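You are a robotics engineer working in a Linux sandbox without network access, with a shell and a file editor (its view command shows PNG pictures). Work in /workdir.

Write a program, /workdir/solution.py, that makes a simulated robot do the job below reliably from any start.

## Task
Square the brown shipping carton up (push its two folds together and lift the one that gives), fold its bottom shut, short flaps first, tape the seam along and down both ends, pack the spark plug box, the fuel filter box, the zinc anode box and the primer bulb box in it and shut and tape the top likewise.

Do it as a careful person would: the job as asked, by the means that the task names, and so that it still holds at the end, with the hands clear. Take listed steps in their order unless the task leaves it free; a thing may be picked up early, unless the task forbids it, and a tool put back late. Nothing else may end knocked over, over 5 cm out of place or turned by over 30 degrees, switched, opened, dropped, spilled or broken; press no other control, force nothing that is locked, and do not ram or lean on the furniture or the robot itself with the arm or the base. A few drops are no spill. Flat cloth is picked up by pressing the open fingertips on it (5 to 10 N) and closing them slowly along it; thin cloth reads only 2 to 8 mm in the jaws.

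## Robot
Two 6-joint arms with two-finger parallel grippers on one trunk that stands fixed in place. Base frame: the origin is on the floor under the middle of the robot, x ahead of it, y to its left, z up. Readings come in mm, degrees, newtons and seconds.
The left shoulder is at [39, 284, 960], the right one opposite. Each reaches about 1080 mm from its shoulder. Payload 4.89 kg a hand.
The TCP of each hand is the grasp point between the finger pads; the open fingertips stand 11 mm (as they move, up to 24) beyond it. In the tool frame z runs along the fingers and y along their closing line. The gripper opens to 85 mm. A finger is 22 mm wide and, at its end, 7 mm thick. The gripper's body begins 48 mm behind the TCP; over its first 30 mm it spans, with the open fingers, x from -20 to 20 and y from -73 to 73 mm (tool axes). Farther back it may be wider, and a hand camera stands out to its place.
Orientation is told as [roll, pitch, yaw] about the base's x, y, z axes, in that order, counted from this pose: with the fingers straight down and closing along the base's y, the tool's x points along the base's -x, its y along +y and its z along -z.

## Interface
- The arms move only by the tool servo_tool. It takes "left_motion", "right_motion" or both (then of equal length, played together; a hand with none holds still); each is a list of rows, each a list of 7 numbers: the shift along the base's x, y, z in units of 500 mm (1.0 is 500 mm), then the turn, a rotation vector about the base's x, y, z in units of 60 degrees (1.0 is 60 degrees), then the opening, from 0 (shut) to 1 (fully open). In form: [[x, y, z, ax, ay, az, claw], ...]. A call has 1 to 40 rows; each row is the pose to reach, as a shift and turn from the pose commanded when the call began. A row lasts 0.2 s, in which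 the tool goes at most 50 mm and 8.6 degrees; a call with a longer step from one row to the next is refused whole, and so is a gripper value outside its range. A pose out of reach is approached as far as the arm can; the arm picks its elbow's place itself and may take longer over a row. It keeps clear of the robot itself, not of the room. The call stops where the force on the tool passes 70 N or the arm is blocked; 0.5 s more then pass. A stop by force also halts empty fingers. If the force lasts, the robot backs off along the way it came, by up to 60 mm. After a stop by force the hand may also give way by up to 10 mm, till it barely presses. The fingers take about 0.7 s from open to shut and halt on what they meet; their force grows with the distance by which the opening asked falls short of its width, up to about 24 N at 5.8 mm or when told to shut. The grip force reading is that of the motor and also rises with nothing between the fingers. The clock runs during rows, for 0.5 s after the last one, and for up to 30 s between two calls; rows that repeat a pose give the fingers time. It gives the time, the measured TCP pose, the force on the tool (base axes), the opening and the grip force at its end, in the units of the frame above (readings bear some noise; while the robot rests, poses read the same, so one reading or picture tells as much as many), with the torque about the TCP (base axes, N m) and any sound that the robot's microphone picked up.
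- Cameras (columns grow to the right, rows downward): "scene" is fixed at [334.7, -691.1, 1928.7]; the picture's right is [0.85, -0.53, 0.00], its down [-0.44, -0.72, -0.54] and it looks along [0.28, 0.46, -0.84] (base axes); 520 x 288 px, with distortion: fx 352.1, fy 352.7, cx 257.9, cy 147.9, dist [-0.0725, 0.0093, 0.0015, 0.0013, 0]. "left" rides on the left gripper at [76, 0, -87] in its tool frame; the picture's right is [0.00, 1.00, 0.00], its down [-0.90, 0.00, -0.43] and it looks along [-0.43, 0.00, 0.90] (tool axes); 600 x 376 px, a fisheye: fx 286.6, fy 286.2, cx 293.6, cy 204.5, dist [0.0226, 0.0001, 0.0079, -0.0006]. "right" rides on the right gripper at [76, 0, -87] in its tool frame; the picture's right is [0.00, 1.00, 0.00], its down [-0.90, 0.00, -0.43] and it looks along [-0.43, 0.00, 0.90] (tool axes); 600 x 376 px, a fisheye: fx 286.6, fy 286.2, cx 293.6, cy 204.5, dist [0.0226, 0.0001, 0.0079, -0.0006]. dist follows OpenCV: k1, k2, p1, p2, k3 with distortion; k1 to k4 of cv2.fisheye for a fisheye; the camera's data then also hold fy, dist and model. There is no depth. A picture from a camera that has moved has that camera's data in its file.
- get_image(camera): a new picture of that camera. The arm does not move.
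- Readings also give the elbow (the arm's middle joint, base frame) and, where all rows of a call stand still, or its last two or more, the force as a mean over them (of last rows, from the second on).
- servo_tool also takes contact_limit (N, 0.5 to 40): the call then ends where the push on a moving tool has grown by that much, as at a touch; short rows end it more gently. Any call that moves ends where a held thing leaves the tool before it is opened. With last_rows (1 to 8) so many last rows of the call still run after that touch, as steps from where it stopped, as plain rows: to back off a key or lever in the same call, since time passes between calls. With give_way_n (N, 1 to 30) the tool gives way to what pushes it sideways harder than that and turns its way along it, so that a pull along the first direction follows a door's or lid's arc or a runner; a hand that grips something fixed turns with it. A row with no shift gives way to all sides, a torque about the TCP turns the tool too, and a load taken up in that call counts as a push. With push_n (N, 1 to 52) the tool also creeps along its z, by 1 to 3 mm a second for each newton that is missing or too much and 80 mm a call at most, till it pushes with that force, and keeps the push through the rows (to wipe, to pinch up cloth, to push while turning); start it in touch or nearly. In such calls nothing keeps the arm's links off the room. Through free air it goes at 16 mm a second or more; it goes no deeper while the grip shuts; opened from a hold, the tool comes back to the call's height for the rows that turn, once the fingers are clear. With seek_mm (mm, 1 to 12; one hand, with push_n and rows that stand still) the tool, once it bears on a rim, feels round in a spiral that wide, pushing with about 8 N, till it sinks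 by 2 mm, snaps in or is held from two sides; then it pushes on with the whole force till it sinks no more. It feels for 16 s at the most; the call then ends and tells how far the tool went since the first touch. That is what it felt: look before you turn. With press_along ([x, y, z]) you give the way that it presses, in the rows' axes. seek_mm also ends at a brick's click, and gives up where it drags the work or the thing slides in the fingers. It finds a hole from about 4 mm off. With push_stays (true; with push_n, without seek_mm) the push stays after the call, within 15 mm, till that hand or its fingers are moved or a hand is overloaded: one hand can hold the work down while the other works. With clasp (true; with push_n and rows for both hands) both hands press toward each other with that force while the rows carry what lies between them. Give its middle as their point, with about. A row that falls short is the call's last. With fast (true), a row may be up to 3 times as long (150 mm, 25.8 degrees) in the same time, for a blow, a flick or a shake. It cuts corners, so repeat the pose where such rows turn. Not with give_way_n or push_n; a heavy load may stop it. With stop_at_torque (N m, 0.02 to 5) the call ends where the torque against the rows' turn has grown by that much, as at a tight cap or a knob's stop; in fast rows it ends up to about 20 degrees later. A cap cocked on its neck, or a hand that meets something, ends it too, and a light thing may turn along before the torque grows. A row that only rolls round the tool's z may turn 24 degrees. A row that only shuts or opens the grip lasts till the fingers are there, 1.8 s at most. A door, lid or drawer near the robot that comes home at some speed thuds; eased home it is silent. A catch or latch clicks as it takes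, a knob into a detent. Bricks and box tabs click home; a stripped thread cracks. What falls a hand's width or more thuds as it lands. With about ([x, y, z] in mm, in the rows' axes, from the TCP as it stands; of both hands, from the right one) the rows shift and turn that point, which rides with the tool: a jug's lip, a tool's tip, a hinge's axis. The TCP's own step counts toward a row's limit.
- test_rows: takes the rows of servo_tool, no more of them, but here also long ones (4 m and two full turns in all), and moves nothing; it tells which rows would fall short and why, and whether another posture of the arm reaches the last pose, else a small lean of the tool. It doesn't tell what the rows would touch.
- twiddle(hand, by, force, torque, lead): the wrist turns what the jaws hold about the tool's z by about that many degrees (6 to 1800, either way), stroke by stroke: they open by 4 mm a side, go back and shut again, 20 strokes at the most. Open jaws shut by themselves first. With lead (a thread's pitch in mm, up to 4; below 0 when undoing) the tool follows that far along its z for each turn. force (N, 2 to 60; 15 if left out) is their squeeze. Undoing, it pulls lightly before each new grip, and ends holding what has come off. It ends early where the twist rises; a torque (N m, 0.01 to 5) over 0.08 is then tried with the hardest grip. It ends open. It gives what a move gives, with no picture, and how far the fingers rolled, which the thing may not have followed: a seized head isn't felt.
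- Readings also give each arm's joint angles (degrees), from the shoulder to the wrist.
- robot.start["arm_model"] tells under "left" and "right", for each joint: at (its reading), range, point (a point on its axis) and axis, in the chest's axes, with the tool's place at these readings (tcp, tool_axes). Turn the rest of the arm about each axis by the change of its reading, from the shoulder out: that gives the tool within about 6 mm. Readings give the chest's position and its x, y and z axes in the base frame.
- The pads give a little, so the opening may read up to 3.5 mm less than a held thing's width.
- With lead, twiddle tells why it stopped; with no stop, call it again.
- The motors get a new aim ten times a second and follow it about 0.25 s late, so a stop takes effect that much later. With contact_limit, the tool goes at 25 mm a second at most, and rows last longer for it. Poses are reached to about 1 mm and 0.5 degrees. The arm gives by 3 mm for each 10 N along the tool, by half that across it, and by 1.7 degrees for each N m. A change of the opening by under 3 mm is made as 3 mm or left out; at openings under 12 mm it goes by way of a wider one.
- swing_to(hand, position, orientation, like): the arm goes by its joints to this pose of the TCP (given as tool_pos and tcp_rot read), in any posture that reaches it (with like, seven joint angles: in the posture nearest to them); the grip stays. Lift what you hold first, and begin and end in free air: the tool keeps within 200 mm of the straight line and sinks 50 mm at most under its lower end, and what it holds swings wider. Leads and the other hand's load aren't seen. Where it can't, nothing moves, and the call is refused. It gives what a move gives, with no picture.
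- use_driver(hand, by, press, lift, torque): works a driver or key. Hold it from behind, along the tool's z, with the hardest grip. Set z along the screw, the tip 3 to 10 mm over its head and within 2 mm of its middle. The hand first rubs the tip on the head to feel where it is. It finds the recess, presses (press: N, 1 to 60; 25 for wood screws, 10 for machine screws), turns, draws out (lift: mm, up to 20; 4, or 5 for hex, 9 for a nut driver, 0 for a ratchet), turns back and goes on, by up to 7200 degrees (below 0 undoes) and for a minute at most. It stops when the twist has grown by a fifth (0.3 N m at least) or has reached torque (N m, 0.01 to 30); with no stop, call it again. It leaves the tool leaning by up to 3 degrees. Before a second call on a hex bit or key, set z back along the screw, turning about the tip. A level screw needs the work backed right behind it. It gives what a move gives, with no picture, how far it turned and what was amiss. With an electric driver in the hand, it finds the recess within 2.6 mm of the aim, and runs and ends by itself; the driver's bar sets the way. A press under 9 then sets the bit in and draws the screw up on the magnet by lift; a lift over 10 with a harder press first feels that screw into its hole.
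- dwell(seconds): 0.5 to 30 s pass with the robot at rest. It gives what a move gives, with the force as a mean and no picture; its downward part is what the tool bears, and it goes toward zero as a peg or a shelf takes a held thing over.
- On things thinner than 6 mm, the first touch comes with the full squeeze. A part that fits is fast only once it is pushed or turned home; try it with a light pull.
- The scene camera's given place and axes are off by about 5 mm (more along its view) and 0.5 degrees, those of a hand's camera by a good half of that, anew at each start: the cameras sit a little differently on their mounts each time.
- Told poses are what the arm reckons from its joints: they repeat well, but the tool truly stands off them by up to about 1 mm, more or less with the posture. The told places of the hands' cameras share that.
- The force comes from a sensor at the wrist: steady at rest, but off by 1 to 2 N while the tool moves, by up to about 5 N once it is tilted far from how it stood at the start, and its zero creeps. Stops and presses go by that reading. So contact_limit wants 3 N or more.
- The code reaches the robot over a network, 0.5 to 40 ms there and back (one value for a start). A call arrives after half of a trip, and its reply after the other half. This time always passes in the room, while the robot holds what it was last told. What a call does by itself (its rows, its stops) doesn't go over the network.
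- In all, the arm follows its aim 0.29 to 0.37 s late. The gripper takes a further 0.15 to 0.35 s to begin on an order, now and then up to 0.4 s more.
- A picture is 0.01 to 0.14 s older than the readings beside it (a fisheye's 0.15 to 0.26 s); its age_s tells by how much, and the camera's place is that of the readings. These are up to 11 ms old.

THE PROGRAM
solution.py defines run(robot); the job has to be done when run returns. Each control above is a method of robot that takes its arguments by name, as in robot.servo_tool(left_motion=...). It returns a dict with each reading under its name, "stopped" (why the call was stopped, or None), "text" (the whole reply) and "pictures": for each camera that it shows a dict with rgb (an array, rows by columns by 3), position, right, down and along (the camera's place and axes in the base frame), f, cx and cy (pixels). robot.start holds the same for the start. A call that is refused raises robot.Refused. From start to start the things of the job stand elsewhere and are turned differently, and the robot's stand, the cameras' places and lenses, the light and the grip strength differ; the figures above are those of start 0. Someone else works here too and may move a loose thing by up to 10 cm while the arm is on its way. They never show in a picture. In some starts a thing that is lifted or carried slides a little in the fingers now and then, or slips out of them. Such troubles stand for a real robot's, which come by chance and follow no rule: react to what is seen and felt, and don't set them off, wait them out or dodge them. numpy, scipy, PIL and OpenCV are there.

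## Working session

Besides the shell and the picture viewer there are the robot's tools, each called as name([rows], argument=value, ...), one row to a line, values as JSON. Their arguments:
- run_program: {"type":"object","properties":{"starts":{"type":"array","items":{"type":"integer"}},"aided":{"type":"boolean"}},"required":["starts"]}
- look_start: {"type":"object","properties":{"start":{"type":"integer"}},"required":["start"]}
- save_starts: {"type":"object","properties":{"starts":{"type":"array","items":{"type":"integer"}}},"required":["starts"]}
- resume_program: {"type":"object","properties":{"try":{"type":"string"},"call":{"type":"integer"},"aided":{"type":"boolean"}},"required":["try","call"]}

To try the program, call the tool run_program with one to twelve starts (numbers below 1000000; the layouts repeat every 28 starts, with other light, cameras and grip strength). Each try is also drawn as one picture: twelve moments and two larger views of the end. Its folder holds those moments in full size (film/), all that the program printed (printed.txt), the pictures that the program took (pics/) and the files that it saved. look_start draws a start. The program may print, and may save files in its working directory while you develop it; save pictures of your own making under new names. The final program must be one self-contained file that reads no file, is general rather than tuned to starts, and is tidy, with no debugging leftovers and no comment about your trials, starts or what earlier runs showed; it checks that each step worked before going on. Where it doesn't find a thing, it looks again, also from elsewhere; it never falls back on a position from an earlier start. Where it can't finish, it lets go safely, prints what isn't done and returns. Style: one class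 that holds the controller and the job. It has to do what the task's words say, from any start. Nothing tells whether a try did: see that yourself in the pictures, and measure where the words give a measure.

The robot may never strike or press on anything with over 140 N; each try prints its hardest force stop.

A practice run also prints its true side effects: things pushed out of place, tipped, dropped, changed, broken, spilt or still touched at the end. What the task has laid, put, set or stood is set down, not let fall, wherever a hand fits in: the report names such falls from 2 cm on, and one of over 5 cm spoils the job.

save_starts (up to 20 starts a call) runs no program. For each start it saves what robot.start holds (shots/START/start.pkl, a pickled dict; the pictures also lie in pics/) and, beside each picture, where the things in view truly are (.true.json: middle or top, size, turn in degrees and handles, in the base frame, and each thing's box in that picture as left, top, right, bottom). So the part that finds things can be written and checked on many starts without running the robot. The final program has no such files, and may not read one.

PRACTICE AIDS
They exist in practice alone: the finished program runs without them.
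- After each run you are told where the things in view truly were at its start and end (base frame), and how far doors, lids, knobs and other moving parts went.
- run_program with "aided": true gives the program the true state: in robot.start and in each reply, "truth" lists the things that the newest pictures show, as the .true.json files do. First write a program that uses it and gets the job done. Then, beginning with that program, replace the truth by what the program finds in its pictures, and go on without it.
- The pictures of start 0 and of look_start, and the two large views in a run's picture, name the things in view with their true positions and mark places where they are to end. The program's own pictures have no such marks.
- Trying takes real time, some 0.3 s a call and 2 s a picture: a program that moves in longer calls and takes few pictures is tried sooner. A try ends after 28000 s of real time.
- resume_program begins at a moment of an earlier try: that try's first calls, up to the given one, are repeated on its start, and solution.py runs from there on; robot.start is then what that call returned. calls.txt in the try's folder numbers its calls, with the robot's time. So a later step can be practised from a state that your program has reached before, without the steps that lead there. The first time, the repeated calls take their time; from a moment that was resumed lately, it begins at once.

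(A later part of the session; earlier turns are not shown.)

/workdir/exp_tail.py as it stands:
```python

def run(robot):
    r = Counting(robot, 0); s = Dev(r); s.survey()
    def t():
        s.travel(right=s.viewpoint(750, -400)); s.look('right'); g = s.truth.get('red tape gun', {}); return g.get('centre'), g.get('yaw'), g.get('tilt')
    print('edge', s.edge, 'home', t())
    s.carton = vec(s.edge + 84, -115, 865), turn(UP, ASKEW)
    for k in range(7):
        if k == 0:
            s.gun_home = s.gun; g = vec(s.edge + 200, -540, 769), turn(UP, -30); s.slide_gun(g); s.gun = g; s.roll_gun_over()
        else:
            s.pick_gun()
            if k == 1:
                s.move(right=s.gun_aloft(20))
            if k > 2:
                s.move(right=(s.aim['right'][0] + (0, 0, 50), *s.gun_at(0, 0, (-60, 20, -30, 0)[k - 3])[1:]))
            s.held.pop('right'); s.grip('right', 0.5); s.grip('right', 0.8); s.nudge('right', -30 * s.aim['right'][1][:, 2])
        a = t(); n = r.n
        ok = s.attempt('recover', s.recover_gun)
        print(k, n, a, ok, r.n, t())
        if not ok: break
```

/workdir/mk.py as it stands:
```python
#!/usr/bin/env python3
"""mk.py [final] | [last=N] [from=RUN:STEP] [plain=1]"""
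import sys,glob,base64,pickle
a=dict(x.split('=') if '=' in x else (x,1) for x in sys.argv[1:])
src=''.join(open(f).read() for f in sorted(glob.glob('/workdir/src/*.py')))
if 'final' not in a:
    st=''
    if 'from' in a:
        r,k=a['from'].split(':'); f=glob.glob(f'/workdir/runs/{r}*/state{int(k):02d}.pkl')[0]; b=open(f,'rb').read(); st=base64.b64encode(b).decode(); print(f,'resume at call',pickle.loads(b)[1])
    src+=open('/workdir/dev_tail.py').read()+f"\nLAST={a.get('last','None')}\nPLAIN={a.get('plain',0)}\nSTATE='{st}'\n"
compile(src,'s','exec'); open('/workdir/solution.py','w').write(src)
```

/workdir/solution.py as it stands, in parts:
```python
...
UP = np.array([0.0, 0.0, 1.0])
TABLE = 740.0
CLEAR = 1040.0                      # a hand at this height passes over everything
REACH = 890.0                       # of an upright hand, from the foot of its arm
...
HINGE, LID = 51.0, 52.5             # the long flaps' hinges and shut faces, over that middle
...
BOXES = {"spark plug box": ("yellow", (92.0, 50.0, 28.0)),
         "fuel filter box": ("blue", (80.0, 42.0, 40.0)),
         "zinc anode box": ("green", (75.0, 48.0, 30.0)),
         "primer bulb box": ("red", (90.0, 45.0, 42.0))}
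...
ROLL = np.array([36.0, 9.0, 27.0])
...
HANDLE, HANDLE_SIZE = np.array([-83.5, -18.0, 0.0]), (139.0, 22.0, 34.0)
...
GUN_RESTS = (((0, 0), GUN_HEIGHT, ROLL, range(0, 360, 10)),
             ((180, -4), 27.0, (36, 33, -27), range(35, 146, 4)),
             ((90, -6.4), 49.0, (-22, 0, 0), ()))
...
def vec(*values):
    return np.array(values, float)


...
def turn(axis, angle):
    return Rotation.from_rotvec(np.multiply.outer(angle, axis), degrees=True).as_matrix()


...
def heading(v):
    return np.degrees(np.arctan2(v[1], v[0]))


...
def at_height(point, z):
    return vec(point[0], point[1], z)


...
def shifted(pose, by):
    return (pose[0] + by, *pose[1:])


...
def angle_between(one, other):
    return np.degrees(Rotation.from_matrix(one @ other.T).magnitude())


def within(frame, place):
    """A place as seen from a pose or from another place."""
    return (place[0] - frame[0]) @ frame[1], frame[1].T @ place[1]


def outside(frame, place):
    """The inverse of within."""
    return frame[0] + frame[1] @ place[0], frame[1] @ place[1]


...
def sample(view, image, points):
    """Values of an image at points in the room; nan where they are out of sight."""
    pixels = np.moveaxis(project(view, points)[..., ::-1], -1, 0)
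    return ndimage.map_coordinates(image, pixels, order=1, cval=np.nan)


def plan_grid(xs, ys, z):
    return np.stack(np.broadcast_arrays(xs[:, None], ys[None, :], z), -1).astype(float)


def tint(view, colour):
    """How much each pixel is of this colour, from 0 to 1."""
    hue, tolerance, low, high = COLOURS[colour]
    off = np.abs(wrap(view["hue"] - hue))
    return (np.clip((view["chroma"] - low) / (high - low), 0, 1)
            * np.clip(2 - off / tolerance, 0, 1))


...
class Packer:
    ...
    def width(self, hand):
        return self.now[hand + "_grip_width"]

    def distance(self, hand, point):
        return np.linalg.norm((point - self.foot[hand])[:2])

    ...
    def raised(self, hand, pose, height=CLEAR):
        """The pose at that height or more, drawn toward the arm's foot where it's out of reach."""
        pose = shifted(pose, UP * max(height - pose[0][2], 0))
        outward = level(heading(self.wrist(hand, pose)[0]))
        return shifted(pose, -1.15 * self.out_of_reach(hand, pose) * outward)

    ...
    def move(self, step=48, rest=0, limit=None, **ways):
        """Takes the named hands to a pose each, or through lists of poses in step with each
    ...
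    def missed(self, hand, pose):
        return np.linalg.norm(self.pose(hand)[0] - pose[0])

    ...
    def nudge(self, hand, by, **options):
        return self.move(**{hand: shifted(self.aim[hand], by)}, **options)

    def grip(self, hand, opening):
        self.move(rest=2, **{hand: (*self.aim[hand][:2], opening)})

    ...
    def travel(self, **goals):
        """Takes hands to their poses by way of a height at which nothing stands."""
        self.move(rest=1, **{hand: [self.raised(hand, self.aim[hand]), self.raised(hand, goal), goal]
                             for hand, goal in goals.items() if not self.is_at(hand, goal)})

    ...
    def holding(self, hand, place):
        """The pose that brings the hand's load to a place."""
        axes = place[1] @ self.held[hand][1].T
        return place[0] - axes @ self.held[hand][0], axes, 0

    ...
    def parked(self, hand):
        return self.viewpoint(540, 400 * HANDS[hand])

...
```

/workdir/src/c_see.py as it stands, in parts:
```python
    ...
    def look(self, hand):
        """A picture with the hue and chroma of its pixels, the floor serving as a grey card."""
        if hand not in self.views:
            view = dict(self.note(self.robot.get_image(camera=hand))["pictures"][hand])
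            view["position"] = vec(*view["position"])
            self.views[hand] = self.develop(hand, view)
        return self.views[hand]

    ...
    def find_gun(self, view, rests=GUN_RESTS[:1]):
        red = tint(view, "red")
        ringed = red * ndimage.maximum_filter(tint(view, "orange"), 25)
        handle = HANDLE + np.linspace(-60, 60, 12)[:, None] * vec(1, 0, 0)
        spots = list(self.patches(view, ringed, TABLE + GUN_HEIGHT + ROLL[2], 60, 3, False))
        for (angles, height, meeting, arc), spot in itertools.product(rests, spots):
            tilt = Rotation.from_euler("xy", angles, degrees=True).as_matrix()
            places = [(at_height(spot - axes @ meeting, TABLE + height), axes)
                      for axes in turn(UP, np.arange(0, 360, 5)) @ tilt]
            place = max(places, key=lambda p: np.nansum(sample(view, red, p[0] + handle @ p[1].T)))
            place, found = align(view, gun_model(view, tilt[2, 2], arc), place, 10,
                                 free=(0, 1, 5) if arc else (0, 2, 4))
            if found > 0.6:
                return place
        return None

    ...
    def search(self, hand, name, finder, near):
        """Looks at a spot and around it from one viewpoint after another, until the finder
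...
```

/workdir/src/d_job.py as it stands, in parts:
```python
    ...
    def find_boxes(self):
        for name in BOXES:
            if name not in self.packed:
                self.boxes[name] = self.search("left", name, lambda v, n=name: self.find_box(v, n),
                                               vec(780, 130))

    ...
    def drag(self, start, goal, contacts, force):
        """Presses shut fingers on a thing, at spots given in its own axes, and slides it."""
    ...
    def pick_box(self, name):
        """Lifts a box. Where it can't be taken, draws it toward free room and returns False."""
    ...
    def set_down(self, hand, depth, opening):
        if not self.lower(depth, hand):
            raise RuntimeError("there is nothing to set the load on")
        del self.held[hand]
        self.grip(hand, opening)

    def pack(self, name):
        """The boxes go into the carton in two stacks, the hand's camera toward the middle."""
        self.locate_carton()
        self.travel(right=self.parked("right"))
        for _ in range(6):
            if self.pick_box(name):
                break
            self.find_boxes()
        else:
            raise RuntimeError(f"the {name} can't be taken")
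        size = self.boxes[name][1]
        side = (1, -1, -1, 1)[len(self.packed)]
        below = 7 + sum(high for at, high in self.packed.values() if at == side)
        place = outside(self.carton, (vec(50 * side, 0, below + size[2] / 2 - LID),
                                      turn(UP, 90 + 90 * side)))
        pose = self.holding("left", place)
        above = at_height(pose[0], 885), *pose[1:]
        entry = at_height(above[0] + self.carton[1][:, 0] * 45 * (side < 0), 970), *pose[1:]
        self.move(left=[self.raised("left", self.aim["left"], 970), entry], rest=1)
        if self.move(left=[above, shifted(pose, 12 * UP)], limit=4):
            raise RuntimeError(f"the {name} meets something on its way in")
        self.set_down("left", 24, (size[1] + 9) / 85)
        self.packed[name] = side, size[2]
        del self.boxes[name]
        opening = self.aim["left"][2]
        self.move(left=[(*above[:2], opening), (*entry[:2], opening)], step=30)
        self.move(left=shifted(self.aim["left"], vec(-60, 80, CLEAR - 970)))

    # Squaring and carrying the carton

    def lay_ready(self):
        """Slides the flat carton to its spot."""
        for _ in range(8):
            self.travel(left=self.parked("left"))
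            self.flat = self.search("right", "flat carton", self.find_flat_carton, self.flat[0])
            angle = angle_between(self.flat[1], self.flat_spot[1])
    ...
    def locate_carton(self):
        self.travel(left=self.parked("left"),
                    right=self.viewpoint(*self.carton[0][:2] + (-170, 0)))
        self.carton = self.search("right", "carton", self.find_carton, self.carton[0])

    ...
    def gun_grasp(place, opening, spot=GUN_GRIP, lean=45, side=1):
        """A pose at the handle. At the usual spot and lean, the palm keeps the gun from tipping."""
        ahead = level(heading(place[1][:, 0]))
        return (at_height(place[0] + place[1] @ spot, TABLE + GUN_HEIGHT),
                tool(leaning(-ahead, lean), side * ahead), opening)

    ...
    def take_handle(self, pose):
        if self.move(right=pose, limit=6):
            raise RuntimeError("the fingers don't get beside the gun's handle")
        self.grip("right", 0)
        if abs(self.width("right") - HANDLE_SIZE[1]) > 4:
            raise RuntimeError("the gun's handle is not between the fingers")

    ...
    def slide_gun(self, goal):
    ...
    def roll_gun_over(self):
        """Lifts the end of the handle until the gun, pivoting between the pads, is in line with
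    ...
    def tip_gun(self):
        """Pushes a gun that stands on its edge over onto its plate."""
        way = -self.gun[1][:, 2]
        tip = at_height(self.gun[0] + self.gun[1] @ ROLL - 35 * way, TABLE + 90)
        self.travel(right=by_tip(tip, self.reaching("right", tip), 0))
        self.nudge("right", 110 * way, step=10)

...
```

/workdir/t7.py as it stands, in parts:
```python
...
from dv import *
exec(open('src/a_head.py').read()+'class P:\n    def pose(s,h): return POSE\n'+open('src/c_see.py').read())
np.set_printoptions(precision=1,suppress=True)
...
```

```bash
cd /workdir; sed -n 331,700p src/d_job.py; cat src/e_run.py; cat dev_tail.py
```

```text
        return self.left_fingers(60, 50.4 - inward, z + 6.3, opening=0.58)

    def fold_short_flaps(self):
        """Pushes both in at once, and leaves the open right hand lying across their ends."""
        left, right = self.left_fingers, self.right_fingers
        self.travel(left=left(135, 0, 110), right=right(-82.5, 0, 110))
        if self.move(left=left(135, 0, 45), right=right(-82.5, 0, 45), limit=5):
            raise RuntimeError("the fingers don't get down beside the short flaps")
        angles = range(-5, 95, 6)
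        self.move(left=[left(110 - d, 0, z - 3.5) for d, z in (on_flap(a, 44, 10.5) for a in angles)],
                  right=[right(d - 67.5, 0, z - 3.5)
                         for d, z in (on_flap(min(a, 88), 46, 3.5) for a in angles)])
        self.move(right=right(0, 0, 3), step=8)
        self.move(right=right(0, 0, -8), step=4, rest=1)

    def fold_far_flap(self):
        """Bends it over the short flaps with pinched fingers, as a push would shift the carton,
        and hands it over to the right hand."""
        along, across, _ = np.eye(3)

        def pinch(angle, opening=0, back=0, sink=0):
            flap = -leaning(across, angle)
            axes = tool(-flap * cos(48) - along * sin(48), along)
            point = vec(90, -75, HINGE - sink) + 58 * flap - axes @ (0, 0, back)
            return (*outside(self.carton, (point - 1.7 * np.cross(flap, along), axes)), opening)

        self.move(left=[self.left_fingers(90, 0, 110), pinch(0, 0.5, 75)])
        self.move(left=pinch(0, 0.5), step=20)
        self.grip("left", 0)
        if not 1.5 < self.width("left") < 7:
            raise RuntimeError("the long flap is not between the fingers")
        self.shape = BOTTOM_UP if self.shape == STANDING else SHUT
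        self.move(left=[pinch(a, sink=3) for a in (0, 0, 4, 8, 12, *range(15, 46, 5))])
        self.move(right=self.right_fingers(0, 5, 75))
        self.move(left=[pinch(a, sink=2) for a in (50, 55, 60)])
        self.move(right=shifted(self.on_far_flap(60), 45 * UP))
        self.move(right=self.on_far_flap(60), step=15)
        self.move(left=[pinch(60, 0.3)] * 2 + [pinch(60, 0.3, 70)])

    def fold_shut(self):
        """Folds the short flaps, then the long ones, and leaves the left hand holding both.
        Flaps that were folded before have stayed half shut and only need pressing down."""
        self.locate_carton()
        self.travel(right=self.right_fingers(-82.5, 0, 110))
        free = self.force("right")
        if self.shape in (STANDING, UPRIGHT):
            self.fold_short_flaps()
            self.fold_far_flap()
        else:
            self.travel(left=self.left_fingers(160, 0, 110, opening=0.58))
            self.move(right=[shifted(self.on_far_flap(20), 65 * UP),
                             *[self.on_far_flap(a) for a in range(20, 61, 5)]])
        self.move(right=[self.on_far_flap(a) for a in range(65, 91, 5)], rest=1)
        self.press(17, {"right": free})
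        self.move(left=[self.left_fingers(160, 0, 80, opening=0.58),
                        shifted(self.on_near_flap(-10), 85 * self.carton[1][:, 0])])
        free = self.force("left")
        self.move(left=[self.on_near_flap(a) for a in range(-10, 86, 5)])
        self.move(left=self.left_fingers(60, 2, 5, opening=0.58), step=3, rest=1)
        self.move(right=self.right_fingers(-20, -38, 40))
        self.press(13, {"left": free})
        self.move(right=self.viewpoint(*self.carton[0][:2] + (-170, -100)), rest=1)
        self.carton = self.find_carton(self.look("right")) or self.carton

    # The tape gun

    @staticmethod
    def gun_grasp(place, opening, spot=GUN_GRIP, lean=45, side=1):
        """A pose at the handle. At the usual spot and lean, the palm keeps the gun from tipping."""
        ahead = level(heading(place[1][:, 0]))
        return (at_height(place[0] + place[1] @ spot, TABLE + GUN_HEIGHT),
                tool(leaning(-ahead, lean), side * ahead), opening)

    def gun_aloft(self, azimuth):
        """A pose low over the free part of the table, where the gun can be swung round."""
        return vec(min(self.edge + 230, 900), -520, 950), tool(-UP, level(azimuth)), 0

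    def take_handle(self, pose):
        if self.move(right=pose, limit=6):
            raise RuntimeError("the fingers don't get beside the gun's handle")
        self.grip("right", 0)
        if abs(self.width("right") - HANDLE_SIZE[1]) > 4:
            raise RuntimeError("the gun's handle is not between the fingers")

    def pick_gun(self):
        for _ in range(4):
            over = shifted(self.gun_grasp(self.gun, 0.6), 130 * UP)
            if self.missed("right", over) < 15:
                break
            self.travel(right=over)
            self.gun = (self.find_gun(self.look("right"))
                        or self.search("right", "tape gun", self.find_gun, self.gun[0]))
        self.gun_home = self.gun
        pose = self.gun_grasp(self.gun, 0.6)
        self.move(right=shifted(pose, 50 * UP))
        self.take_handle(pose)
        self.held["right"] = within(pose, self.gun)
        self.nudge("right", 50 * UP, step=15)
        self.move(right=self.gun_aloft(heading(self.gun[1][:, 0])))
        self.move(right=self.gun_aloft(ASKEW + 100))

    def check_gun(self):
        """Follows how the gun has turned between the pads, if the left camera sees its roller."""
        view, pose = self.look("left"), self.pose("right")
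        held_at = outside(outside(pose, self.held["right"]), (GUN_GRIP, np.eye(3)))
        held_at, found = align(view, roller_model(view), held_at, 25, free=(4,))
        if found > 0.5:
            self.held["right"] = within(pose, outside(held_at, (-GUN_GRIP, np.eye(3))))
        return found > 0.5

    def put_gun_back(self):
        roller = outside(outside(self.aim["right"], self.held["right"]), (ROLLER, np.eye(3)))[0]
        aloft = self.gun_aloft(ASKEW + 100)
        self.move(right=[shifted(self.aim["right"], UP * max(950 - roller[2], 0)),
                         self.raised("right", aloft, 1090), aloft])
        self.move(right=self.gun_aloft(heading(self.gun[1][:, 0])))
        self.move(right=shifted(self.holding("right", self.gun), 55 * UP), step=30)
        self.set_down("right", 75, 0.6)
        self.nudge("right", 130 * UP)
        self.gun_home = None

    def slide_gun(self, goal):
        def strain(poses):
            return max(self.out_of_reach("right", shifted(pose, 70 * UP))
                       + max(abs(self.wrist_roll("right", pose)) - 160, 0) for pose in poses)

        places = [between(self.gun, goal, share) for share in np.linspace(0, 1, 19)]
        way = min(([self.gun_grasp(place, 0, HANDLE, side * lean, side) for place in places]
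                   for lean in (0, 30) for side in (-1, 1)), key=strain)
        opened = (*way[0][:2], 0.75)
        self.travel(right=self.raised("right", opened, TABLE + 100))
        self.take_handle(opened)
        self.move(right=way, step=15)
        self.grip("right", 0.75)
        self.nudge("right", 70 * UP)

    def roll_gun_over(self):
        """Lifts the end of the handle until the gun, pivoting between the pads, is in line with
        the hand, and rolls it over on its head."""
        def at_end(opening, lean, side, lift=0):
            pose = self.gun_grasp(self.gun, opening, HANDLE - (50, 0, 0), lean, side)
            return shifted(pose, lift * UP)

        self.travel(right=at_end(0.75, 40, 1, 70))
        self.take_handle(at_end(0.75, 40, 1))
        self.move(right=[at_end(0, 65, 1, 118), at_end(0, 65, -1, 118), at_end(0, 40, -1, 10)],
                  step=12)
        self.grip("right", 0.75)
        self.nudge("right", 70 * UP)

    def tip_gun(self):
        """Pushes a gun that stands on its edge over onto its plate."""
        way = -self.gun[1][:, 2]
        tip = at_height(self.gun[0] + self.gun[1] @ ROLL - 35 * way, TABLE + 90)
        self.travel(right=by_tip(tip, self.reaching("right", tip), 0))
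        self.nudge("right", 110 * way, step=10)

    def recover_gun(self):
        """Brings a gun that has slipped out of the hand back to its place, however it lies."""
        for _ in range(10):
            self.gun = middle, axes = self.search(
                "right", "tape gun", lambda view: self.find_gun(view, GUN_RESTS), vec(780, -480))
            goal = self.gun_home if axes[2, 2] > 0 else (
                vec(self.edge + 200, -540, middle[2]), turn(UP, -30 - heading(axes[:, 0])) @ axes)
            if abs(axes[2, 2]) < 0.5:
                self.tip_gun()
            elif np.linalg.norm(middle - goal[0]) < 20 and angle_between(axes, goal[1]) < 6:
                if goal is self.gun_home:
                    self.gun_home = None
                    return
                self.roll_gun_over()
            elif self.distance("right", middle + axes @ HANDLE) > REACH + 10:
                self.drag(self.gun, (middle - (120, 0, 0), axes),
                          {"right": ROLL * (1, 1, axes[2, 2])}, 20)
            else:
                self.slide_gun(goal)
        raise RuntimeError("the tape gun doesn't get back to its place")

    # Taping

    def gun_at(self, u, z, slant):
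        """The pose with the gun's roller over the seam, z above the lid, the gun slanting back."""
        along = vec(1, 0, 0)
        axes = tool(vec(0, 1, 0), leaning(-along, slant))
        return self.holding("right", outside(self.carton, (vec(u, 0, z + LID) - axes @ ROLLER, axes)))

    def hold_aside(self):
        """Moves the left hand off the seam and holds the carton down beside it."""
        pose = self.at_carton(tool(leaning(level(-42), 40), vec(0, -1, 0)), 0, 35, -58, 15)
        lifted = shifted(self.aim["left"], 25 * UP)
        self.move(left=[lifted, shifted(lifted, self.carton[1] @ (30, -50, 30)),
                        shifted(pose, 40 * UP), pose], rest=1)
        free = self.force("left")
        self.nudge("left", -9 * UP, step=4, rest=1)
        self.press(14, {"left": free})

    def roll(self, *spots):
        """Runs the roller through spots (u, z, facing, slant), where facing is the angle of the
        card's normal from upright. The hand aims as far into the card as it will give."""
        poses = []
        for u, z, facing, slant in spots:
            normal = vec(sin(facing), cos(facing))
            lever = (turn(UP, slant) @ (196, 32, 0))[:2]
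            give = (0.3 * np.eye(2) + 4.7e-5 * np.outer(lever, lever)) @ normal
            poses.append(self.gun_at(*vec(u, z) + self.path_error - ROLLING_FORCE * give, slant))
        self.move(right=poses, rest=2)
        return normal, give @ normal

    def roll_on(self, *spots):
        """Rolls, and then corrects the path until the roller bears on the card as it should."""
        for _ in range(10):
            normal, give = self.roll(*spots)
            zero = [np.interp(spots[-1][3], SLANTS, part) for part in np.transpose(self.unloaded)]
            excess = ((self.force("right") - zero) @ self.carton[1])[::2] @ normal - ROLLING_FORCE
            self.path_error += 0.8 * give * normal * np.clip(excess, -4, 8)
            if -1 < excess < 2:
                return
            spots = spots[-1:]
        raise RuntimeError("the roller doesn't bear on the carton")

    def round_corner(self, side, facings, slant, beyond):
        """Goes round a corner and on to a spot beyond it with some room, so that the roller
        can't catch on the edge."""
        self.path_error += 6 * vec(sin(facings[-1]), cos(facings[-1]))
        spots = [(side * 108.5 + 17 * sin(a), 17 * cos(a) - 5, a, slant) for a in facings]
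        self.roll_on(*spots, (*beyond, facings[-1], slant))

    def tape(self):
        """Rolls the tape up the right end, along the seam and down the left end, and cuts it.
        The roller stays on the upper half of the walls, off the tape of the other seam."""
        last, first = SLANTS[0], SLANTS[-1]
        aloft = self.aim["right"][0] + 50 * UP
        self.unloaded, self.path_error = [], np.zeros(2)
        for slant in SLANTS:
            self.move(right=(aloft, *self.gun_at(0, 0, slant)[1:]), rest=3)
            self.unloaded.append(self.force("right"))
        self.move(right=[shifted(self.gun_at(-160, 0, first), self.carton[1] @ (0, 100, 0)),
                         self.gun_at(-145, 15, first)], rest=2)
        if not self.check_gun():
            raise RuntimeError("the gun is not as it should be in the hand")
        self.move(right=self.gun_at(-145, -45, first))
        self.roll_on(*[(u, -45, -90, first) for u in (-145, -140, -135, -130, -125.5)])
        self.roll_on(*[(-125.5, z, -90, first) for z in range(-40, -11, 4)])
        self.round_corner(-1, range(-90, 1, 15), first, (-98, 12))
        self.heard = []
        for spots in (range(-95, -64, 5), range(-60, -29, 5), range(-25, 11, 5)):
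            self.check_gun()
            self.roll_on(*[(u, 12, 0, first * (10 - u) / 105) for u in spots])
        if "rip" not in self.heard:
            raise RuntimeError("no tape comes off the roll")
        self.hold_aside()
        for spots in (range(15, 41, 5), range(45, 71, 5), range(75, 101, 5)):
            self.roll_on(*[(u, 12, 0, last * (u - 10) / 90) for u in spots])
        self.round_corner(1, range(0, 91, 15), last, (125.5, -22))
        self.roll_on(*[(125.5, z, 90, last) for z in range(-26, -51, -4)])
        self.heard = []
        for slant in range(-55, -29, 5):
            self.roll((125.5, -50, 90, slant))
            if "snap" in self.heard:
                break
        self.move(right=self.gun_at(145, -52, slant), step=5)
        self.move(right=[self.gun_at(150, 40, -40), self.gun_at(0, 80, 0)], step=20)

    def is_sealed(self):
        poses = {}
        for hand, side in HANDS.items():
            outward = side * self.carton[1][:, 0]
            axes = tool(leaning(level(180), 10), outward)
            poses[hand] = self.carton[0] + 220 * outward + 260 * UP - axes @ CAMERA, axes, 1
        self.travel(**poses)
        return all(self.is_taped(self.look(hand), side) for hand, side in HANDS.items())

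    def seal(self):
        if self.gun_home:
            self.recover_gun()
        if self.shape in (BOTTOM_UP, SHUT) and self.is_sealed():
            return
        self.fold_shut()
        self.pick_gun()
        self.tape()
        self.put_gun_back()
        if not self.is_sealed():
            raise RuntimeError("the tape doesn't run all the way")

    # The job

    def let_go(self, hand):
        """Sets down what the hand holds, and takes it out of the way."""
        if hand not in self.held:
            self.grip(hand, max(self.aim[hand][2], 0.2))
        self.nudge(hand, -25 * self.aim[hand][1][:, 2], step=10, rest=3)
        if self.width(hand) < 10:
            self.held.pop(hand, None)
        if hand in self.held and hand == "right":
            self.put_gun_back()
        elif hand in self.held:
            place = self.free_spot(self.in_hand)
            self.travel(left=shifted(self.holding(hand, place), 140 * UP))
            self.put_box(self.in_hand, place)
        self.travel(**{hand: self.parked(hand)})

    def steps(self):
        return [("find the things", self.survey),
                ("make room for the carton", self.clear_table),
                ("square the carton up", self.square_up),
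                ("stand the carton bottom up", lambda: self.carry(SQUARE, STANDING)),
                ("turn the carton for taping", lambda: self.carry(ASKEW, STANDING)),
                ("shut and tape the bottom", self.seal),
                ("turn the carton back", lambda: self.carry(SQUARE, BOTTOM_UP)),
                ("lay the carton on its side", lambda: self.carry(SQUARE, ON_ITS_SIDE)),
                ("stand the carton upright", lambda: self.carry(SQUARE, UPRIGHT)),
                *[(f"pack the {name}", lambda name=name: self.pack(name)) for name in BOXES],
                ("turn the packed carton", lambda: self.carry(ASKEW, UPRIGHT)),
                ("shut and tape the top", self.seal),
                ("clear the hands", lambda: self.travel(**{h: self.parked(h) for h in HANDS}))]

    def attempt(self, name, step):
        try:
            step()
        except (RuntimeError, self.robot.Refused) as trouble:
            print(f"Could not {name}: {trouble}")
            return False
        return True

    def work(self):
        steps = self.steps()
        for done, (name, step) in enumerate(steps):
            for _ in range(4):
                if self.attempt(name, step):
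                    break
                for hand in ("right", "left"):
                    self.attempt(f"free the {hand} hand", lambda h=hand: self.let_go(h))
            else:
                print("Not done:", ", ".join(name for name, _ in steps[done:]))
                return


def run(robot):
    Packer(robot).work()


# ---- dev only
import pickle, base64, traceback, time as _time
np.set_printoptions(precision=1, suppress=True, linewidth=200)
class Counting:
    def __init__(s, robot, n): s.r = robot; s.n = n; s.start = robot.start; s.Refused = robot.Refused
    def __getattr__(s, name):
        f = getattr(s.r, name)
        def call(**kw):
            o = f(**kw); s.n += 1
            return o
        return call
class Dev(Packer):
    def __init__(s, robot):
        s.truth = {}; s.logf = open('log.txt', 'w')
        Packer.__init__(s, robot); s.see_truth(robot.start)
    def see_truth(s, o):
        t = o.get('truth')
        if t:
            for x in (t['things'] if isinstance(t, dict) else t): s.truth[x['name']] = x
    def log(s, *a): print(*a, file=s.logf, flush=True)
    def ang(s):
        g = lambda n: f"{s.truth['brown shipping carton '+n]['now']:.0f}" if 'brown shipping carton '+n in s.truth else '-'
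        c = s.truth.get('brown shipping carton', {})
        return ','.join('%.0f' % v for v in c.get('centre', [])) + f" {c.get('yaw')} {c.get('tilt')} W" + g('left wall') + ' B' + ','.join(g(a+' bottom flap') for a in ('left','right','front','back')) + ' T' + ','.join(g(a+' top flap') for a in ('left','right','front','back'))
    def note(s, o):
        Packer.note(s, o); s.see_truth(o)
        fr = [f.name + ':%d' % f.lineno for f in traceback.extract_stack() if f.filename.endswith('solution.py') and f.name not in ('note','send','move','run','<lambda>','nudge','work','attempt','<module>')]
        f = lambda v, k=0: ','.join(f'{a:.{k}f}' for a in v)
        extra = ' '.join(l for l in o['text'].split('\n') if l.startswith('heard'))
        if o.get('pictures') and 'look' in fr[-1]: s.log(s.robot.n, 'PIC', list(o['pictures']), '>'.join(fr[-3:-1]))
        else: s.log(s.robot.n, 't%.0f' % o['time'], '>'.join(fr[-2:]), *[f"{h[0].upper()} {f(o[h+'_tool_pos'])} F {f(o[h+'_ft_force'],1)} g{o[h+'_grip_width']:.0f}" for h in HANDS], '|', s.ang() if s.truth else '', extra, ('STOP ' + o['stopped'][:70]) if o.get('stopped') else '')
        return o
    def develop(s, hand, view):
        pickle.dump((dict(view), s.pose(hand), s.held, s.carton, s.shape, s.gun, s.edge, s.white, s.camera_error, dict(s.truth)), open('v%03d.pkl' % s.robot.n, 'wb'))
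        return Packer.develop(s, hand, view)
    def find_carton(s, view):
        r = Packer.find_carton(s, view); s.log('   carton', None if r is None else (r[0], round(heading(r[1][:, 0]), 1)), 'expected', s.carton[0], s.ang()); return r
    def find_flat_carton(s, view):
        r = Packer.find_flat_carton(s, view); s.log('   flat', None if r is None else (r[0], round(heading(r[1][:, 0]), 1)), s.ang()); return r
    def find_box(s, view, name):
        r = Packer.find_box(s, view, name); t = s.truth.get(name, {}); s.log('   ', name, None if r is None else (r[0][0], round(heading(r[0][1][:, 0]), 1), r[1]), t.get('centre'), t.get('yaw')); return r
    def check_gun(s):
        r = Packer.check_gun(s); a = angle_between(s.held['right'][1], within(s.gun_grasp(s.gun, 0), s.gun)[1]); p = outside(s.pose('right'), s.held['right']); t = s.truth.get('red tape gun', {})
        s.log('   gun', r, 'angle %.1f' % a, 'middle', p[0], 'tilt %.1f' % np.degrees(np.arccos(p[1][2, 2])), t.get('centre'), t.get('tilt')); return r
    def attempt(s, name, step):
        def logged():
            try: step()
            except Exception as e: s.log('!! call', s.robot.n, name, repr(e)[:200]); raise
        return Packer.attempt(s, name, logged)
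    def roll(s, *spots):
        r = Packer.roll(s, *spots); p = within(s.carton, outside(outside(s.pose('right'), s.held['right']), (ROLLER, np.eye(3))))[0] - (0, 0, LID)
        zero = [np.interp(spots[-1][3], SLANTS, part) for part in np.transpose(s.unloaded)]
        s.log('   roll', vec(*spots[-1]), 'at', p, 'pe', s.path_error, 'F', (s.force('right') - zero) @ s.carton[1]); return r
    def is_taped(s, view, side):
        r = Packer.is_taped(s, view, side); s.log('   taped', side, r); return r
    def dump(s, k):
        d = {a: b for a, b in s.__dict__.items() if a not in ('robot', 'logf', 'views')}
        d['now'] = {a: b for a, b in s.now.items() if a not in ('pictures', 'truth')}
        pickle.dump((k, s.robot.n, d), open('state%02d.pkl' % k, 'wb'))
        s.log('== step', k, 'call', s.robot.n, 't', s.now['time'])
    def steps(s):
        def wrapped(k, name, step):
            def go():
                if k not in s.dumped: s.dump(k); s.dumped.add(k)
                s.log('--', name); step()
            return name, go
        s.dumped = set(); all_ = Packer.steps(s)
        return [wrapped(k, *st) for k, st in enumerate(all_)][s.first:LAST]
def run(robot):
    k, n, d = pickle.loads(base64.b64decode(STATE)) if STATE else (0, 0, {})
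    r = Counting(robot, n); r.start = {**d.get('now', {}), **robot.start}
    s = Dev(r); now = s.now; s.__dict__.update(d); s.now = now; s.first = k
    try:
        if hasattr(s, 'work') and not PLAIN: s.work()
        else:
            for name, step in s.steps(): step()
        s.dump(LAST or 99)
    except Exception as e:
        s.log(traceback.format_exc()); print('FAILED', repr(e), 'call', r.n)
    print('calls', r.n, 't', s.now['time'], s.ang())
```

```bash
cd /workdir; ls runs | tail -20; ls runs/042*23* | head -8; for r in runs/042*; do echo $r; grep -n -B3 -A1 '^!!' $r/log.txt | cut -c1-230; done; cat sm.sh; cat t24.py; cat t13.py
```

```text
042_start2
042_start21
042_start23
042_start4
042_start9
043_start21
044_start21
045_start21
046_start13
046_start19
046_start21
046_start23
046_start9
047_start21
047_start23
047_start9
048_start21
048_start23
049_start21
049_start23
calls.txt
film
film.png
log.txt
pics
printed.txt
solution.py
state00.pkl
runs/042_start13
runs/042_start2
runs/042_start21
58-39 t82 drag:677>press:417 L 883,35,780 F -0.1,-0.5,0.8 g0 R 697,-420,1184 F 0.6,0.1,0.6 g85 | 818,-153,742 -87.0 0 W2 B0,-,0,0 T0,-,0,0  
59-40 t83 drag:677>press:417 L 883,35,779 F 0.3,-0.3,0.5 g0 R 697,-420,1184 F 0.6,0.0,0.6 g85 | 818,-153,742 -87.0 0 W2 B0,-,0,0 T0,-,0,0  
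60-41 t84 drag:677>press:417 L 883,35,776 F -0.1,-0.8,0.9 g0 R 697,-420,1184 F 0.7,0.0,0.6 g85 | 818,-153,742 -87.0 0 W2 B0,-,0,0 T0,-,0,0  
61:!! call 41 make room for the carton RuntimeError('there is nothing firm under the fingers')
62-42 t85 let_go:1149>grip:401 L 883,35,776 F 0.0,-0.8,0.9 g0 R 697,-420,1184 F 0.6,0.0,0.6 g85 | 818,-153,742 -87.0 0 W2 B0,-,0,0 T0,-,0,0  
--
213-158 t363 pick_gun:1013>grip:401 L 709,-67,942 F 0.4,-0.3,12.0 g47 R 923,-519,769 F 1.9,1.6,-0.8 g22 | 701,-169,866 -44.0 90 W88 B90,90,90,90 T0,-0,1,-0  
214-159 t365 seal:1139>pick_gun:1017 L 709,-67,942 F -0.1,0.1,12.4 g47 R 922,-519,848 F 0.9,2.5,-5.7 g22 | 701,-169,866 -44.0 90 W88 B90,90,90,90 T0,-0,1,-0  
215-160 t367 seal:1139>pick_gun:1018 L 709,-67,946 F -0.1,-0.2,6.4 g46 R 919,-519,998 F 1.6,1.8,-1.2 g0 | 701,-169,866 -44.0 90 W88 B90,90,87,87 T0,-0,1,-0 heard: thud STOP stopped in row 5 (right hand): the held thing left the to
216:!! call 160 shut and tape the bottom RuntimeError('stopped in row 5 (right hand): the held thing left the tool; the commanded pose is now the measured one')
217-161 t369 logged:1247>let_go:1150 L 709,-67,946 F 0.1,0.1,6.7 g46 R 904,-528,1016 F 1.2,1.3,-0.9 g0 | 701,-169,866 -44.0 90 W88 B90,90,87,86 T0,-0,1,-0  
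--
250-191 PIC ['right'] pick_gun:1009>search:589
251-192 t430 search:588>travel:423 L 706,-64,942 F 0.1,-0.4,11.5 g50 R 846,-466,1185 F 0.5,-0.6,0.9 g85 | 702,-166,866 -46.0 90 W89 B90,90,90,90 T0,-0,0,1  
252-193 PIC ['right'] pick_gun:1009>search:589
253:!! call 193 shut and tape the bottom RuntimeError('the tape gun is not to be seen')
254-194 t431 let_go:1149>grip:401 L 706,-64,942 F 0.0,-0.3,11.5 g50 R 846,-466,1185 F 0.5,-0.6,0.7 g85 | 702,-166,866 -46.0 90 W89 B90,90,90,90 T0,-0,0,1  
--
276-214 t473 seal:1138>fold_shut:988 L 702,-60,942 F -2.1,1.0,11.5 g50 R 670,-210,1185 F 0.7,1.0,-0.5 g85 | 699,-162,866 -45.0 90 W89 B90,90,90,90 T0,-0,0,1  
277-215 PIC ['right'] seal:1138>fold_shut:989
278-   carton (array([ 753.8, -108.1,  865.5]), np.float64(135.0)) expected [ 753.1 -109.7  865.5] 699,-162,866 -45.0 90 W89 B90,90,90,90 T0,-0,0,1
279:!! call 215 shut and tape the bottom TypeError("'NoneType' object is not subscriptable")
280-Traceback (most recent call last):
runs/042_start23
305-216 t524 pack:751>pick_box:718 L 635,372,767 F 0.3,0.5,0.2 g66 R 627,-400,1184 F 0.4,0.2,-1.8 g85 | 803,-115,792 -89.0 90 W89 B90,90,90,90 T2,2,1,0  
306-217 t525 pick_box:723>grip:401 L 635,372,767 F 0.3,0.4,0.3 g50 R 627,-400,1184 F 0.4,0.2,-1.8 g85 | 803,-115,792 -89.0 90 W89 B90,90,90,90 T2,2,1,0  
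307-218 t527 pack:751>pick_box:730 L 634,372,830 F -0.2,-0.2,-0.3 g32 R 627,-400,1184 F 0.3,0.4,-1.6 g85 | 803,-115,792 -89.0 90 W89 B90,90,90,90 T2,2,1,0  STOP stopped in row 4 (left hand): the held thing left the tool; the comma
308:!! call 218 pack the spark plug box RuntimeError('stopped in row 4 (left hand): the held thing left the tool; the commanded pose is now the measured one')
309-219 t528 let_go:1149>grip:401 L 634,372,830 F -0.1,-0.4,-0.4 g0 R 627,-400,1184 F 0.4,0.4,-1.5 g85 | 803,-115,792 -89.0 90 W89 B90,90,90,90 T2,2,1,0  
runs/042_start4
runs/042_start9
#!/bin/bash
# sm.sh RUN : summary of troubles
for d in /workdir/runs/$1*/; do echo "# $(basename $d) $(grep '^== step' $d/log.txt | awk '{printf "%s:%s ",$3,$5}')"; grep -h '^!!\|taped.*False\|gun False' $d/log.txt | cut -c1-170; done
from off import *
import off,sys
al=off.align; sc=[]
def spy(*a,**k):
    p,f=al(*a,**k); sc.append(f); return p,0
for run in sys.argv[1:]:
  for f in sorted(glob.glob(f'runs/{run}/v*.pkl')):
    n=int(f[-7:-4]); off.align=al; s,v,T=view(run,n); t=T.get('red tape gun')
    if not t or v['position'][2]<1200 or v['position'][1]>0: continue
    off.align=spy; r=[]
    for rest in GUN_RESTS:
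        sc.clear(); s.find_gun(v,[rest]); r.append(int(100*max(sc,default=0)))
    print(f"{t['tilt']}:{r}".replace(' ',''),end=' ')
  print()
from dry import *
import dry,sys
for a in sys.argv[1:]:
    edge,gy=map(float,a.split(',')); az=ASKEW
    s=Dry(); s.edge=edge; s.gun=(V(edge+230,gy,769),turn(UP,10)); s.choose_spots(); s.shape=LYING; s.carton=(s.flat_spot[0]+(0,50,73.5),turn(UP,91))
    s.boxes={n:((V(700,300,760),turn(UP,0)),BOXES[n][1]) for n in BOXES}
    def pick(n): s.held['left']=(V(-12,0,5),np.diag([1,-1,-1])); s.travel(left=(V(700,300,840),tool(-UP,level(180)),0)); return True
    s.pick_box=pick
    s.travel(left=s.parked('left'),right=s.parked('right')); s.reset(); print(a,s.spots)
    def sub(name):
        f=getattr(s,name)
        def g(): f(); print('     %-9s'%name[:9],s.report()[:112])
        setattr(s,name,g)
    for n in ('fold_shut','pick_gun','tape','put_gun_back','is_sealed'): sub(n)
    for k,(n,f) in enumerate(s.steps()):
        if k<3: continue
        f(); r=s.report()
        if k==14: s.fold_shut()
        if k in (4,6,9,10,15): print('  %2d %-9s'%(k,n[:9]),r[:112])
```

```bash
cd /workdir; python3 - <<'E'
import re
def sub(f, a, b):
    s=open(f).read(); assert s.count(a)==1,(f,a,s.count(a)); open(f,'w').write(s.replace(a,b))
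J='src/d_job.py'; C='src/c_see.py'
s=open(J).read()
a=s.index('    def tip_gun(self):'); b=s.index('    # Taping')
s=s[:a]+'''    def tip_gun(self):
        """Leans a gun that stands on its edge toward its plate, until it sinks onto it."""
        point, axes, _ = pose = self.gun_grasp(self.gun, 0.75, HANDLE, 0, -1)
        self.travel(right=shifted(pose, 70 * UP))
        self.take_handle(pose, HANDLE_SIZE[2])
        foot = at_height(point - 22 * self.gun[1][:, 2], TABLE)
        self.move(right=[(foot + lean @ (point - foot), lean @ axes, 0)
                         for lean in turn(axes[:, 0], np.arange(5, 56, 5))])
        self.grip("right", 0.75)
        self.nudge("right", -70 * self.aim["right"][1][:, 2])

    def recover_gun(self):
        """Brings a gun that has slipped out of the hand back to its place, however it lies."""
        for _ in range(10):
            for _ in range(2):
                self.gun = self.search("right", "tape gun",
                                       lambda view: self.find_gun(view, GUN_RESTS), self.gun[0])
            middle, axes = self.gun
            on_plate, on_edge = axes[2, 2] > 0.5, abs(axes[2, 2]) < 0.5
            goal = self.gun_home if on_plate else (
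                vec(self.edge + 200, -540, middle[2]),
                turn(UP, (-10 if on_edge else -30) - heading(axes[:, 0])) @ axes)
            there = np.linalg.norm(middle - goal[0]) < 20 and angle_between(axes, goal[1]) < 6
            if there and on_plate:
                self.gun_home = None
                return
            if there and on_edge:
                self.tip_gun()
            elif there:
                self.roll_gun_over()
            elif self.distance("right", middle + axes @ HANDLE) > REACH + 10:
                top = ROLL * (1, 1, 0) + axes[2] * (0, 52, ROLL[2])
                self.drag(self.gun, (middle - (120, 0, 0), axes), {"right": top}, 20)
            else:
                self.slide_gun(goal, axes[2] ** 2 @ (0, HANDLE_SIZE[2], HANDLE_SIZE[1]))
        raise RuntimeError("the tape gun doesn't get back to its place")

'''+s[b:]
open(J,'w').write(s)
sub(J,'def take_handle(self, pose):','def take_handle(self, pose, width=HANDLE_SIZE[1]):')
sub(J,'abs(self.width("right") - HANDLE_SIZE[1]) > 4','abs(self.width("right") - width) > 4')
sub(J,'def slide_gun(self, goal):','def slide_gun(self, goal, width):')
sub(J,'self.take_handle(opened)','self.take_handle(opened, width)')
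sub(J,'''        self.gun_home = self.gun
        pose = self.gun_grasp''','''        pose = self.gun_grasp''')
sub(J,'self.held["right"] = within(pose, self.gun)','self.held["right"], self.gun_home = within(pose, self.gun), self.gun')
sub(C,'if found > 0.6:','if found > 0.72:')
sub(C,'''    @staticmethod
    def whole_box''','''    def end_holding(self, view, name):
        """The end of the open carton, 1 or -1, in which a box shows; 0 if there is none."""
        spots = plan_grid(np.arange(-100, 101, 4), np.arange(-64, 65, 4), 0)
        seen = sample(view, tint(view, BOXES[name][0]), self.carton[0] + spots @ self.carton[1].T)
        found = spots[seen > 0.5]
        return np.sign(found[:, 0].mean()) if len(found) > 30 else 0

    @staticmethod
    def whole_box''')
s=open(J).read()
a=s.index('    def pack(self, name):'); b=s.index('    # Squaring and carrying')
s=s[:a]+'''    def pack(self, name):
        self.locate_carton()
        side = self.end_holding(self.look("right"), name) if self.in_hand == name else 0
        if not side:
            side = (1, -1, -1, 1)[len(self.packed)]
            self.travel(right=self.parked("right"))
            for _ in range(6):
                if self.pick_box(name):
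                    break
                self.find_boxes()
            else:
                raise RuntimeError(f"the {name} can't be taken")
            self.stack_box(name, side)
        self.packed[name] = side, self.boxes.pop(name)[1][2]

    def stack_box(self, name, side):
        """Sets the box in one end of the carton, the hand's camera toward the middle."""
        size = self.boxes[name][1]
        below = 7 + sum(high for at, high in self.packed.values() if at == side)
        place = outside(self.carton, (vec(50 * side, 0, below + size[2] / 2 - LID),
                                      turn(UP, 90 + 90 * side)))
        pose = self.holding("left", place)
        above = at_height(pose[0], 885), *pose[1:]
        entry = at_height(above[0] + self.carton[1][:, 0] * 45 * (side < 0), 970), *pose[1:]
        self.move(left=[self.raised("left", self.aim["left"], 970), entry], rest=1)
        if self.move(left=[above, shifted(pose, 12 * UP)], limit=4):
            if below + size[2] + self.missed("left", pose) > 2 * LID - 7:
                raise RuntimeError(f"the {name} meets something on its way in")
            self.nudge("left", 4 * UP)
        opening = (size[1] + 9) / 85
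        self.set_down("left", below + 17, opening)
        self.move(left=[(*above[:2], opening), (*entry[:2], opening)], step=30)
        self.move(left=shifted(self.aim["left"], vec(-60, 80, CLEAR - 970)))

'''+s[b:]
open(J,'w').write(s)
sub(J,'except (RuntimeError, self.robot.Refused) as trouble:','except Exception as trouble:')
sub('exp_tail.py','s.slide_gun(g)','s.slide_gun(g, 22)')
E
./mk.py; cat exp_tail.py >> solution.py; python3 -c "import ast;ast.parse(open('solution.py').read())"
```

```text
(no output)
```

run_program(starts=[21,23], aided=true)

```text
start 21: the program crashed; ended at 356 s after 165 calls; force stops 0; side effects: kit carton back is still touched; picture: runs/050_start21/film.png
truly, at the start (base frame, mm): brown shipping carton middle [818.0, -153.0, 742.0], turned -87.0 degrees; spark plug box middle [758.0, 38.0, 754.0], turned 30.0 degrees; brown shipping carton inside top [774.0, -155.0, 818.0], turned -87.0 degrees; fuel filter box middle [778.0, 239.0, 760.0], turned -159.0 degrees; zinc anode box middle [887.0, 34.0, 755.0], turned -101.0 degrees; primer bulb box middle [986.0, 220.0, 761.0], turned 133.0 degrees; brown shipping carton back bottom flap middle [737.0, -307.0, 751.0], turned to 0.0 degrees (shut 90.0, open 0.0); brown shipping carton front bottom flap middle [730.0, -157.0, 742.0], turned to 0.0 degrees (shut 90.0, open 0.0); brown shipping carton left bottom flap middle [732.0, -122.0, 748.0], turned to 0.0 degrees (shut 90.0, open 0.0); brown shipping carton back wall middle [825.0, -302.0, 751.0], turned to 178.0 degrees (shut 90.0, open 0.0); brown shipping carton left wall middle [817.0, -118.0, 748.0], turned to 2.0 degrees (shut 90.0, open 0.0)
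truly, at the end (base frame, mm): spark plug box middle [758.0, 38.0, 754.0], turned 30.0 degrees; brown shipping carton inside top [677.0, -596.0, 819.0], turned 10.0 degrees; fuel filter box middle [778.0, 239.0, 760.0], turned -159.0 degrees; zinc anode box middle [887.0, 34.0, 755.0], turned -101.0 degrees; primer bulb box middle [986.0, 220.0, 761.0], turned 133.0 degrees; red tape gun middle [961.0, -480.0, 769.0], turned 26.0 degrees; brown shipping carton back wall middle [816.0, -525.0, 751.0], turned to 178.0 degrees (shut 90.0, open 0.0); brown shipping carton back bottom flap middle [831.0, -613.0, 751.0], turned to -0.1 degrees (shut 90.0, open 0.0); brown shipping carton back top flap middle [800.0, -438.0, 751.0], turned to 0.0 degrees (shut 90.0, open 0.0); brown shipping carton front bottom flap middle [684.0, -639.0, 743.0], turned to 0.5 degrees (shut 90.0, open 0.0); brown shipping carton front top flap middle [653.0, -464.0, 743.0], turned to 0.0 degrees (shut 90.0, open 0.0); brown shipping carton left wall middle [634.0, -558.0, 749.0], turned to 2.0 degrees (shut 90.0, open 0.0); brown shipping carton left bottom flap middle [649.0, -642.0, 749.0], turned to -0.1 degrees (shut 90.0, open 0.0); brown shipping carton left top flap middle [619.0, -474.0, 749.0], turned to 0.1 degrees (shut 90.0, open 0.0)
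truly, parts that move: brown shipping carton back bottom flap turns from 90 (shut) to 0 (open) degrees: 0 at the start, -0.1 to 0 on the way, -0.1 at the end; brown shipping carton front bottom flap turns from 90 (shut) to 0 (open) degrees: 0 at the start, 0 to 0.6 on the way, 0.5 at the end; brown shipping carton left bottom flap turns from 90 (shut) to 0 (open) degrees: 0 at the start, -0.1 to 0.1 on the way, -0.1 at the end; brown shipping carton back wall turns from 90 (shut) to 0 (open) degrees: 178 at the start, 178 to 178 on the way, 178 at the end; brown shipping carton left wall turns from 90 (shut) to 0 (open) degrees: 2 at the start, 2 to 2 on the way, 2 at the end; brown shipping carton back top flap turns from 90 (shut) to 0 (open) degrees: 0 at the start, 0 to 0 on the way, 0 at the end; brown shipping carton front top flap turns from 90 (shut) to 0 (open) degrees: 0 at the start, 0 to 0 on the way, 0 at the end; brown shipping carton left top flap turns from 90 (shut) to 0 (open) degrees: 0 at the start, 0 to 0.1 on the way, 0.1 at the end
edge 676.0 home ([964.0, -481.0, 769.0], 28.0, 0)
0 20 ([865.0, -573.0, 767.0], -30.0, 176) True 55 ([960.0, -482.0, 769.0], 27.0, 0)
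1 71 ([849.0, -592.0, 789.0], 89.0, 90) True 130 ([962.0, -480.0, 769.0], 27.0, 0)
2 145 ([840.0, -452.0, 769.0], -79.0, 0) True 159 ([961.0, -480.0, 769.0], 26.0, 0)
Traceback (most recent call last):
  File "solution.py", line 1399, in run
    s.pick_gun()
    ~~~~~~~~~~^^
  File "solution.py", line 1049, in pick_gun
    self.take_handle(pose)
    ~~~~~~~~~~~~~~~~^^^^^^
  File "solution.py", line 1034, in take_handle
    raise RuntimeError("the fingers don't get beside the gun's handle")
RuntimeError: the fingers don't get beside the gun's handle

start 23: the program crashed; ended at 395 s after 177 calls; force stops 0; side effects: none; picture: runs/050_start23/film.png
truly, at the start (base frame, mm): brown shipping carton middle [746.0, -164.0, 742.0], turned -9.0 degrees; spark plug box middle [674.0, 195.0, 754.0], turned -94.0 degrees; brown shipping carton inside top [739.0, -208.0, 818.0], turned -9.0 degrees; fuel filter box middle [755.0, 340.0, 760.0], turned 177.0 degrees; zinc anode box middle [748.0, 106.0, 755.0], turned -94.0 degrees; primer bulb box middle [891.0, 60.0, 761.0], turned 13.0 degrees; brown shipping carton left bottom flap middle [698.0, -242.0, 748.0], turned to 0.0 degrees (shut 90.0, open 0.0); brown shipping carton left wall middle [712.0, -158.0, 748.0], turned to 2.0 degrees (shut 90.0, open 0.0); brown shipping carton front bottom flap middle [732.0, -251.0, 742.0], turned to 0.0 degrees (shut 90.0, open 0.0); brown shipping carton left top flap middle [726.0, -74.0, 748.0], turned to 0.0 degrees (shut 90.0, open 0.0); brown shipping carton front top flap middle [761.0, -76.0, 742.0], turned to 0.0 degrees (shut 90.0, open 0.0); red tape gun middle [801.0, -428.0, 769.0], turned 36.0 degrees; brown shipping carton back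 bottom flap middle [880.0, -275.0, 751.0], turned to 0.0 degrees (shut 90.0, open 0.0); brown shipping carton back wall middle [894.0, -188.0, 751.0], turned to 178.0 degrees (shut 90.0, open 0.0); brown shipping carton back top flap middle [909.0, -100.0, 751.0], turned to 0.0 degrees (shut 90.0, open 0.0)
truly, at the end (base frame, mm): spark plug box middle [674.0, 195.0, 754.0], turned -94.0 degrees; brown shipping carton inside top [739.0, -208.0, 818.0], turned -9.0 degrees; fuel filter box middle [755.0, 340.0, 760.0], turned 177.0 degrees; zinc anode box middle [748.0, 106.0, 755.0], turned -94.0 degrees; primer bulb box middle [891.0, 60.0, 761.0], turned 13.0 degrees; red tape gun middle [830.0, -488.0, 769.0], turned -150.0 degrees; brown shipping carton back bottom flap middle [880.0, -275.0, 751.0], turned to 0.0 degrees (shut 90.0, open 0.0); brown shipping carton right bottom flap middle [915.0, -277.0, 744.0], turned to -0.0 degrees (shut 90.0, open 0.0); brown shipping carton front bottom flap middle [732.0, -251.0, 742.0], turned to 0.0 degrees (shut 90.0, open 0.0); brown shipping carton left bottom flap middle [698.0, -242.0, 748.0], turned to 0.0 degrees (shut 90.0, open 0.0); brown shipping carton back wall middle [894.0, -188.0, 751.0], turned to 178.0 degrees (shut 90.0, open 0.0); brown shipping carton left wall middle [712.0, -158.0, 748.0], turned to 2.0 degrees (shut 90.0, open 0.0)
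truly, parts that move: brown shipping carton left bottom flap turns from 90 (shut) to 0 (open) degrees: 0 at the start, 0 to 0 on the way, 0 at the end; brown shipping carton left wall turns from 90 (shut) to 0 (open) degrees: 2 at the start, 2 to 2 on the way, 2 at the end; brown shipping carton front bottom flap turns from 90 (shut) to 0 (open) degrees: 0 at the start, 0 to 0 on the way, 0 at the end; brown shipping carton left top flap turns from 90 (shut) to 0 (open) degrees: 0 at the start, 0 to 0 on the way, 0 at the end; brown shipping carton front top flap turns from 90 (shut) to 0 (open) degrees: 0 at the start, 0 to 0 on the way, 0 at the end; brown shipping carton back bottom flap turns from 90 (shut) to 0 (open) degrees: 0 at the start, 0 to 0 on the way, 0 at the end; brown shipping carton back wall turns from 90 (shut) to 0 (open) degrees: 178 at the start, 178 to 178 on the way, 178 at the end; brown shipping carton back top flap turns from 90 (shut) to 0 (open) degrees: 0 at the start, 0 to 0 on the way, 0 at the end
edge 580.0 home ([801.0, -428.0, 769.0], 36.0, 0)
0 20 ([756.0, -567.0, 767.0], -30.0, 176) True 55 ([801.0, -432.0, 769.0], 36.0, 0)
1 71 ([717.0, -554.0, 767.0], 90.0, 176) True 106 ([799.0, -433.0, 769.0], 35.0, 0)
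2 121 ([944.0, -499.0, 767.0], -97.0, 176) True 167 ([797.0, -435.0, 769.0], 35.0, 0)
Traceback (most recent call last):
  File "solution.py", line 1399, in run
    s.pick_gun()
    ~~~~~~~~~~^^
  File "solution.py", line 1053, in pick_gun
    self.move(right=self.gun_aloft(ASKEW + 100))
    ~~~~~~~~~^^^^^^^^^^^^^^^^^^^^^^^^^^^^^^^^^^^
  File "solution.py", line 373, in move
    raise RuntimeError(stop)
RuntimeError: stopped in row 24 (right hand): the held thing left the tool; the commanded pose is now the measured one
```

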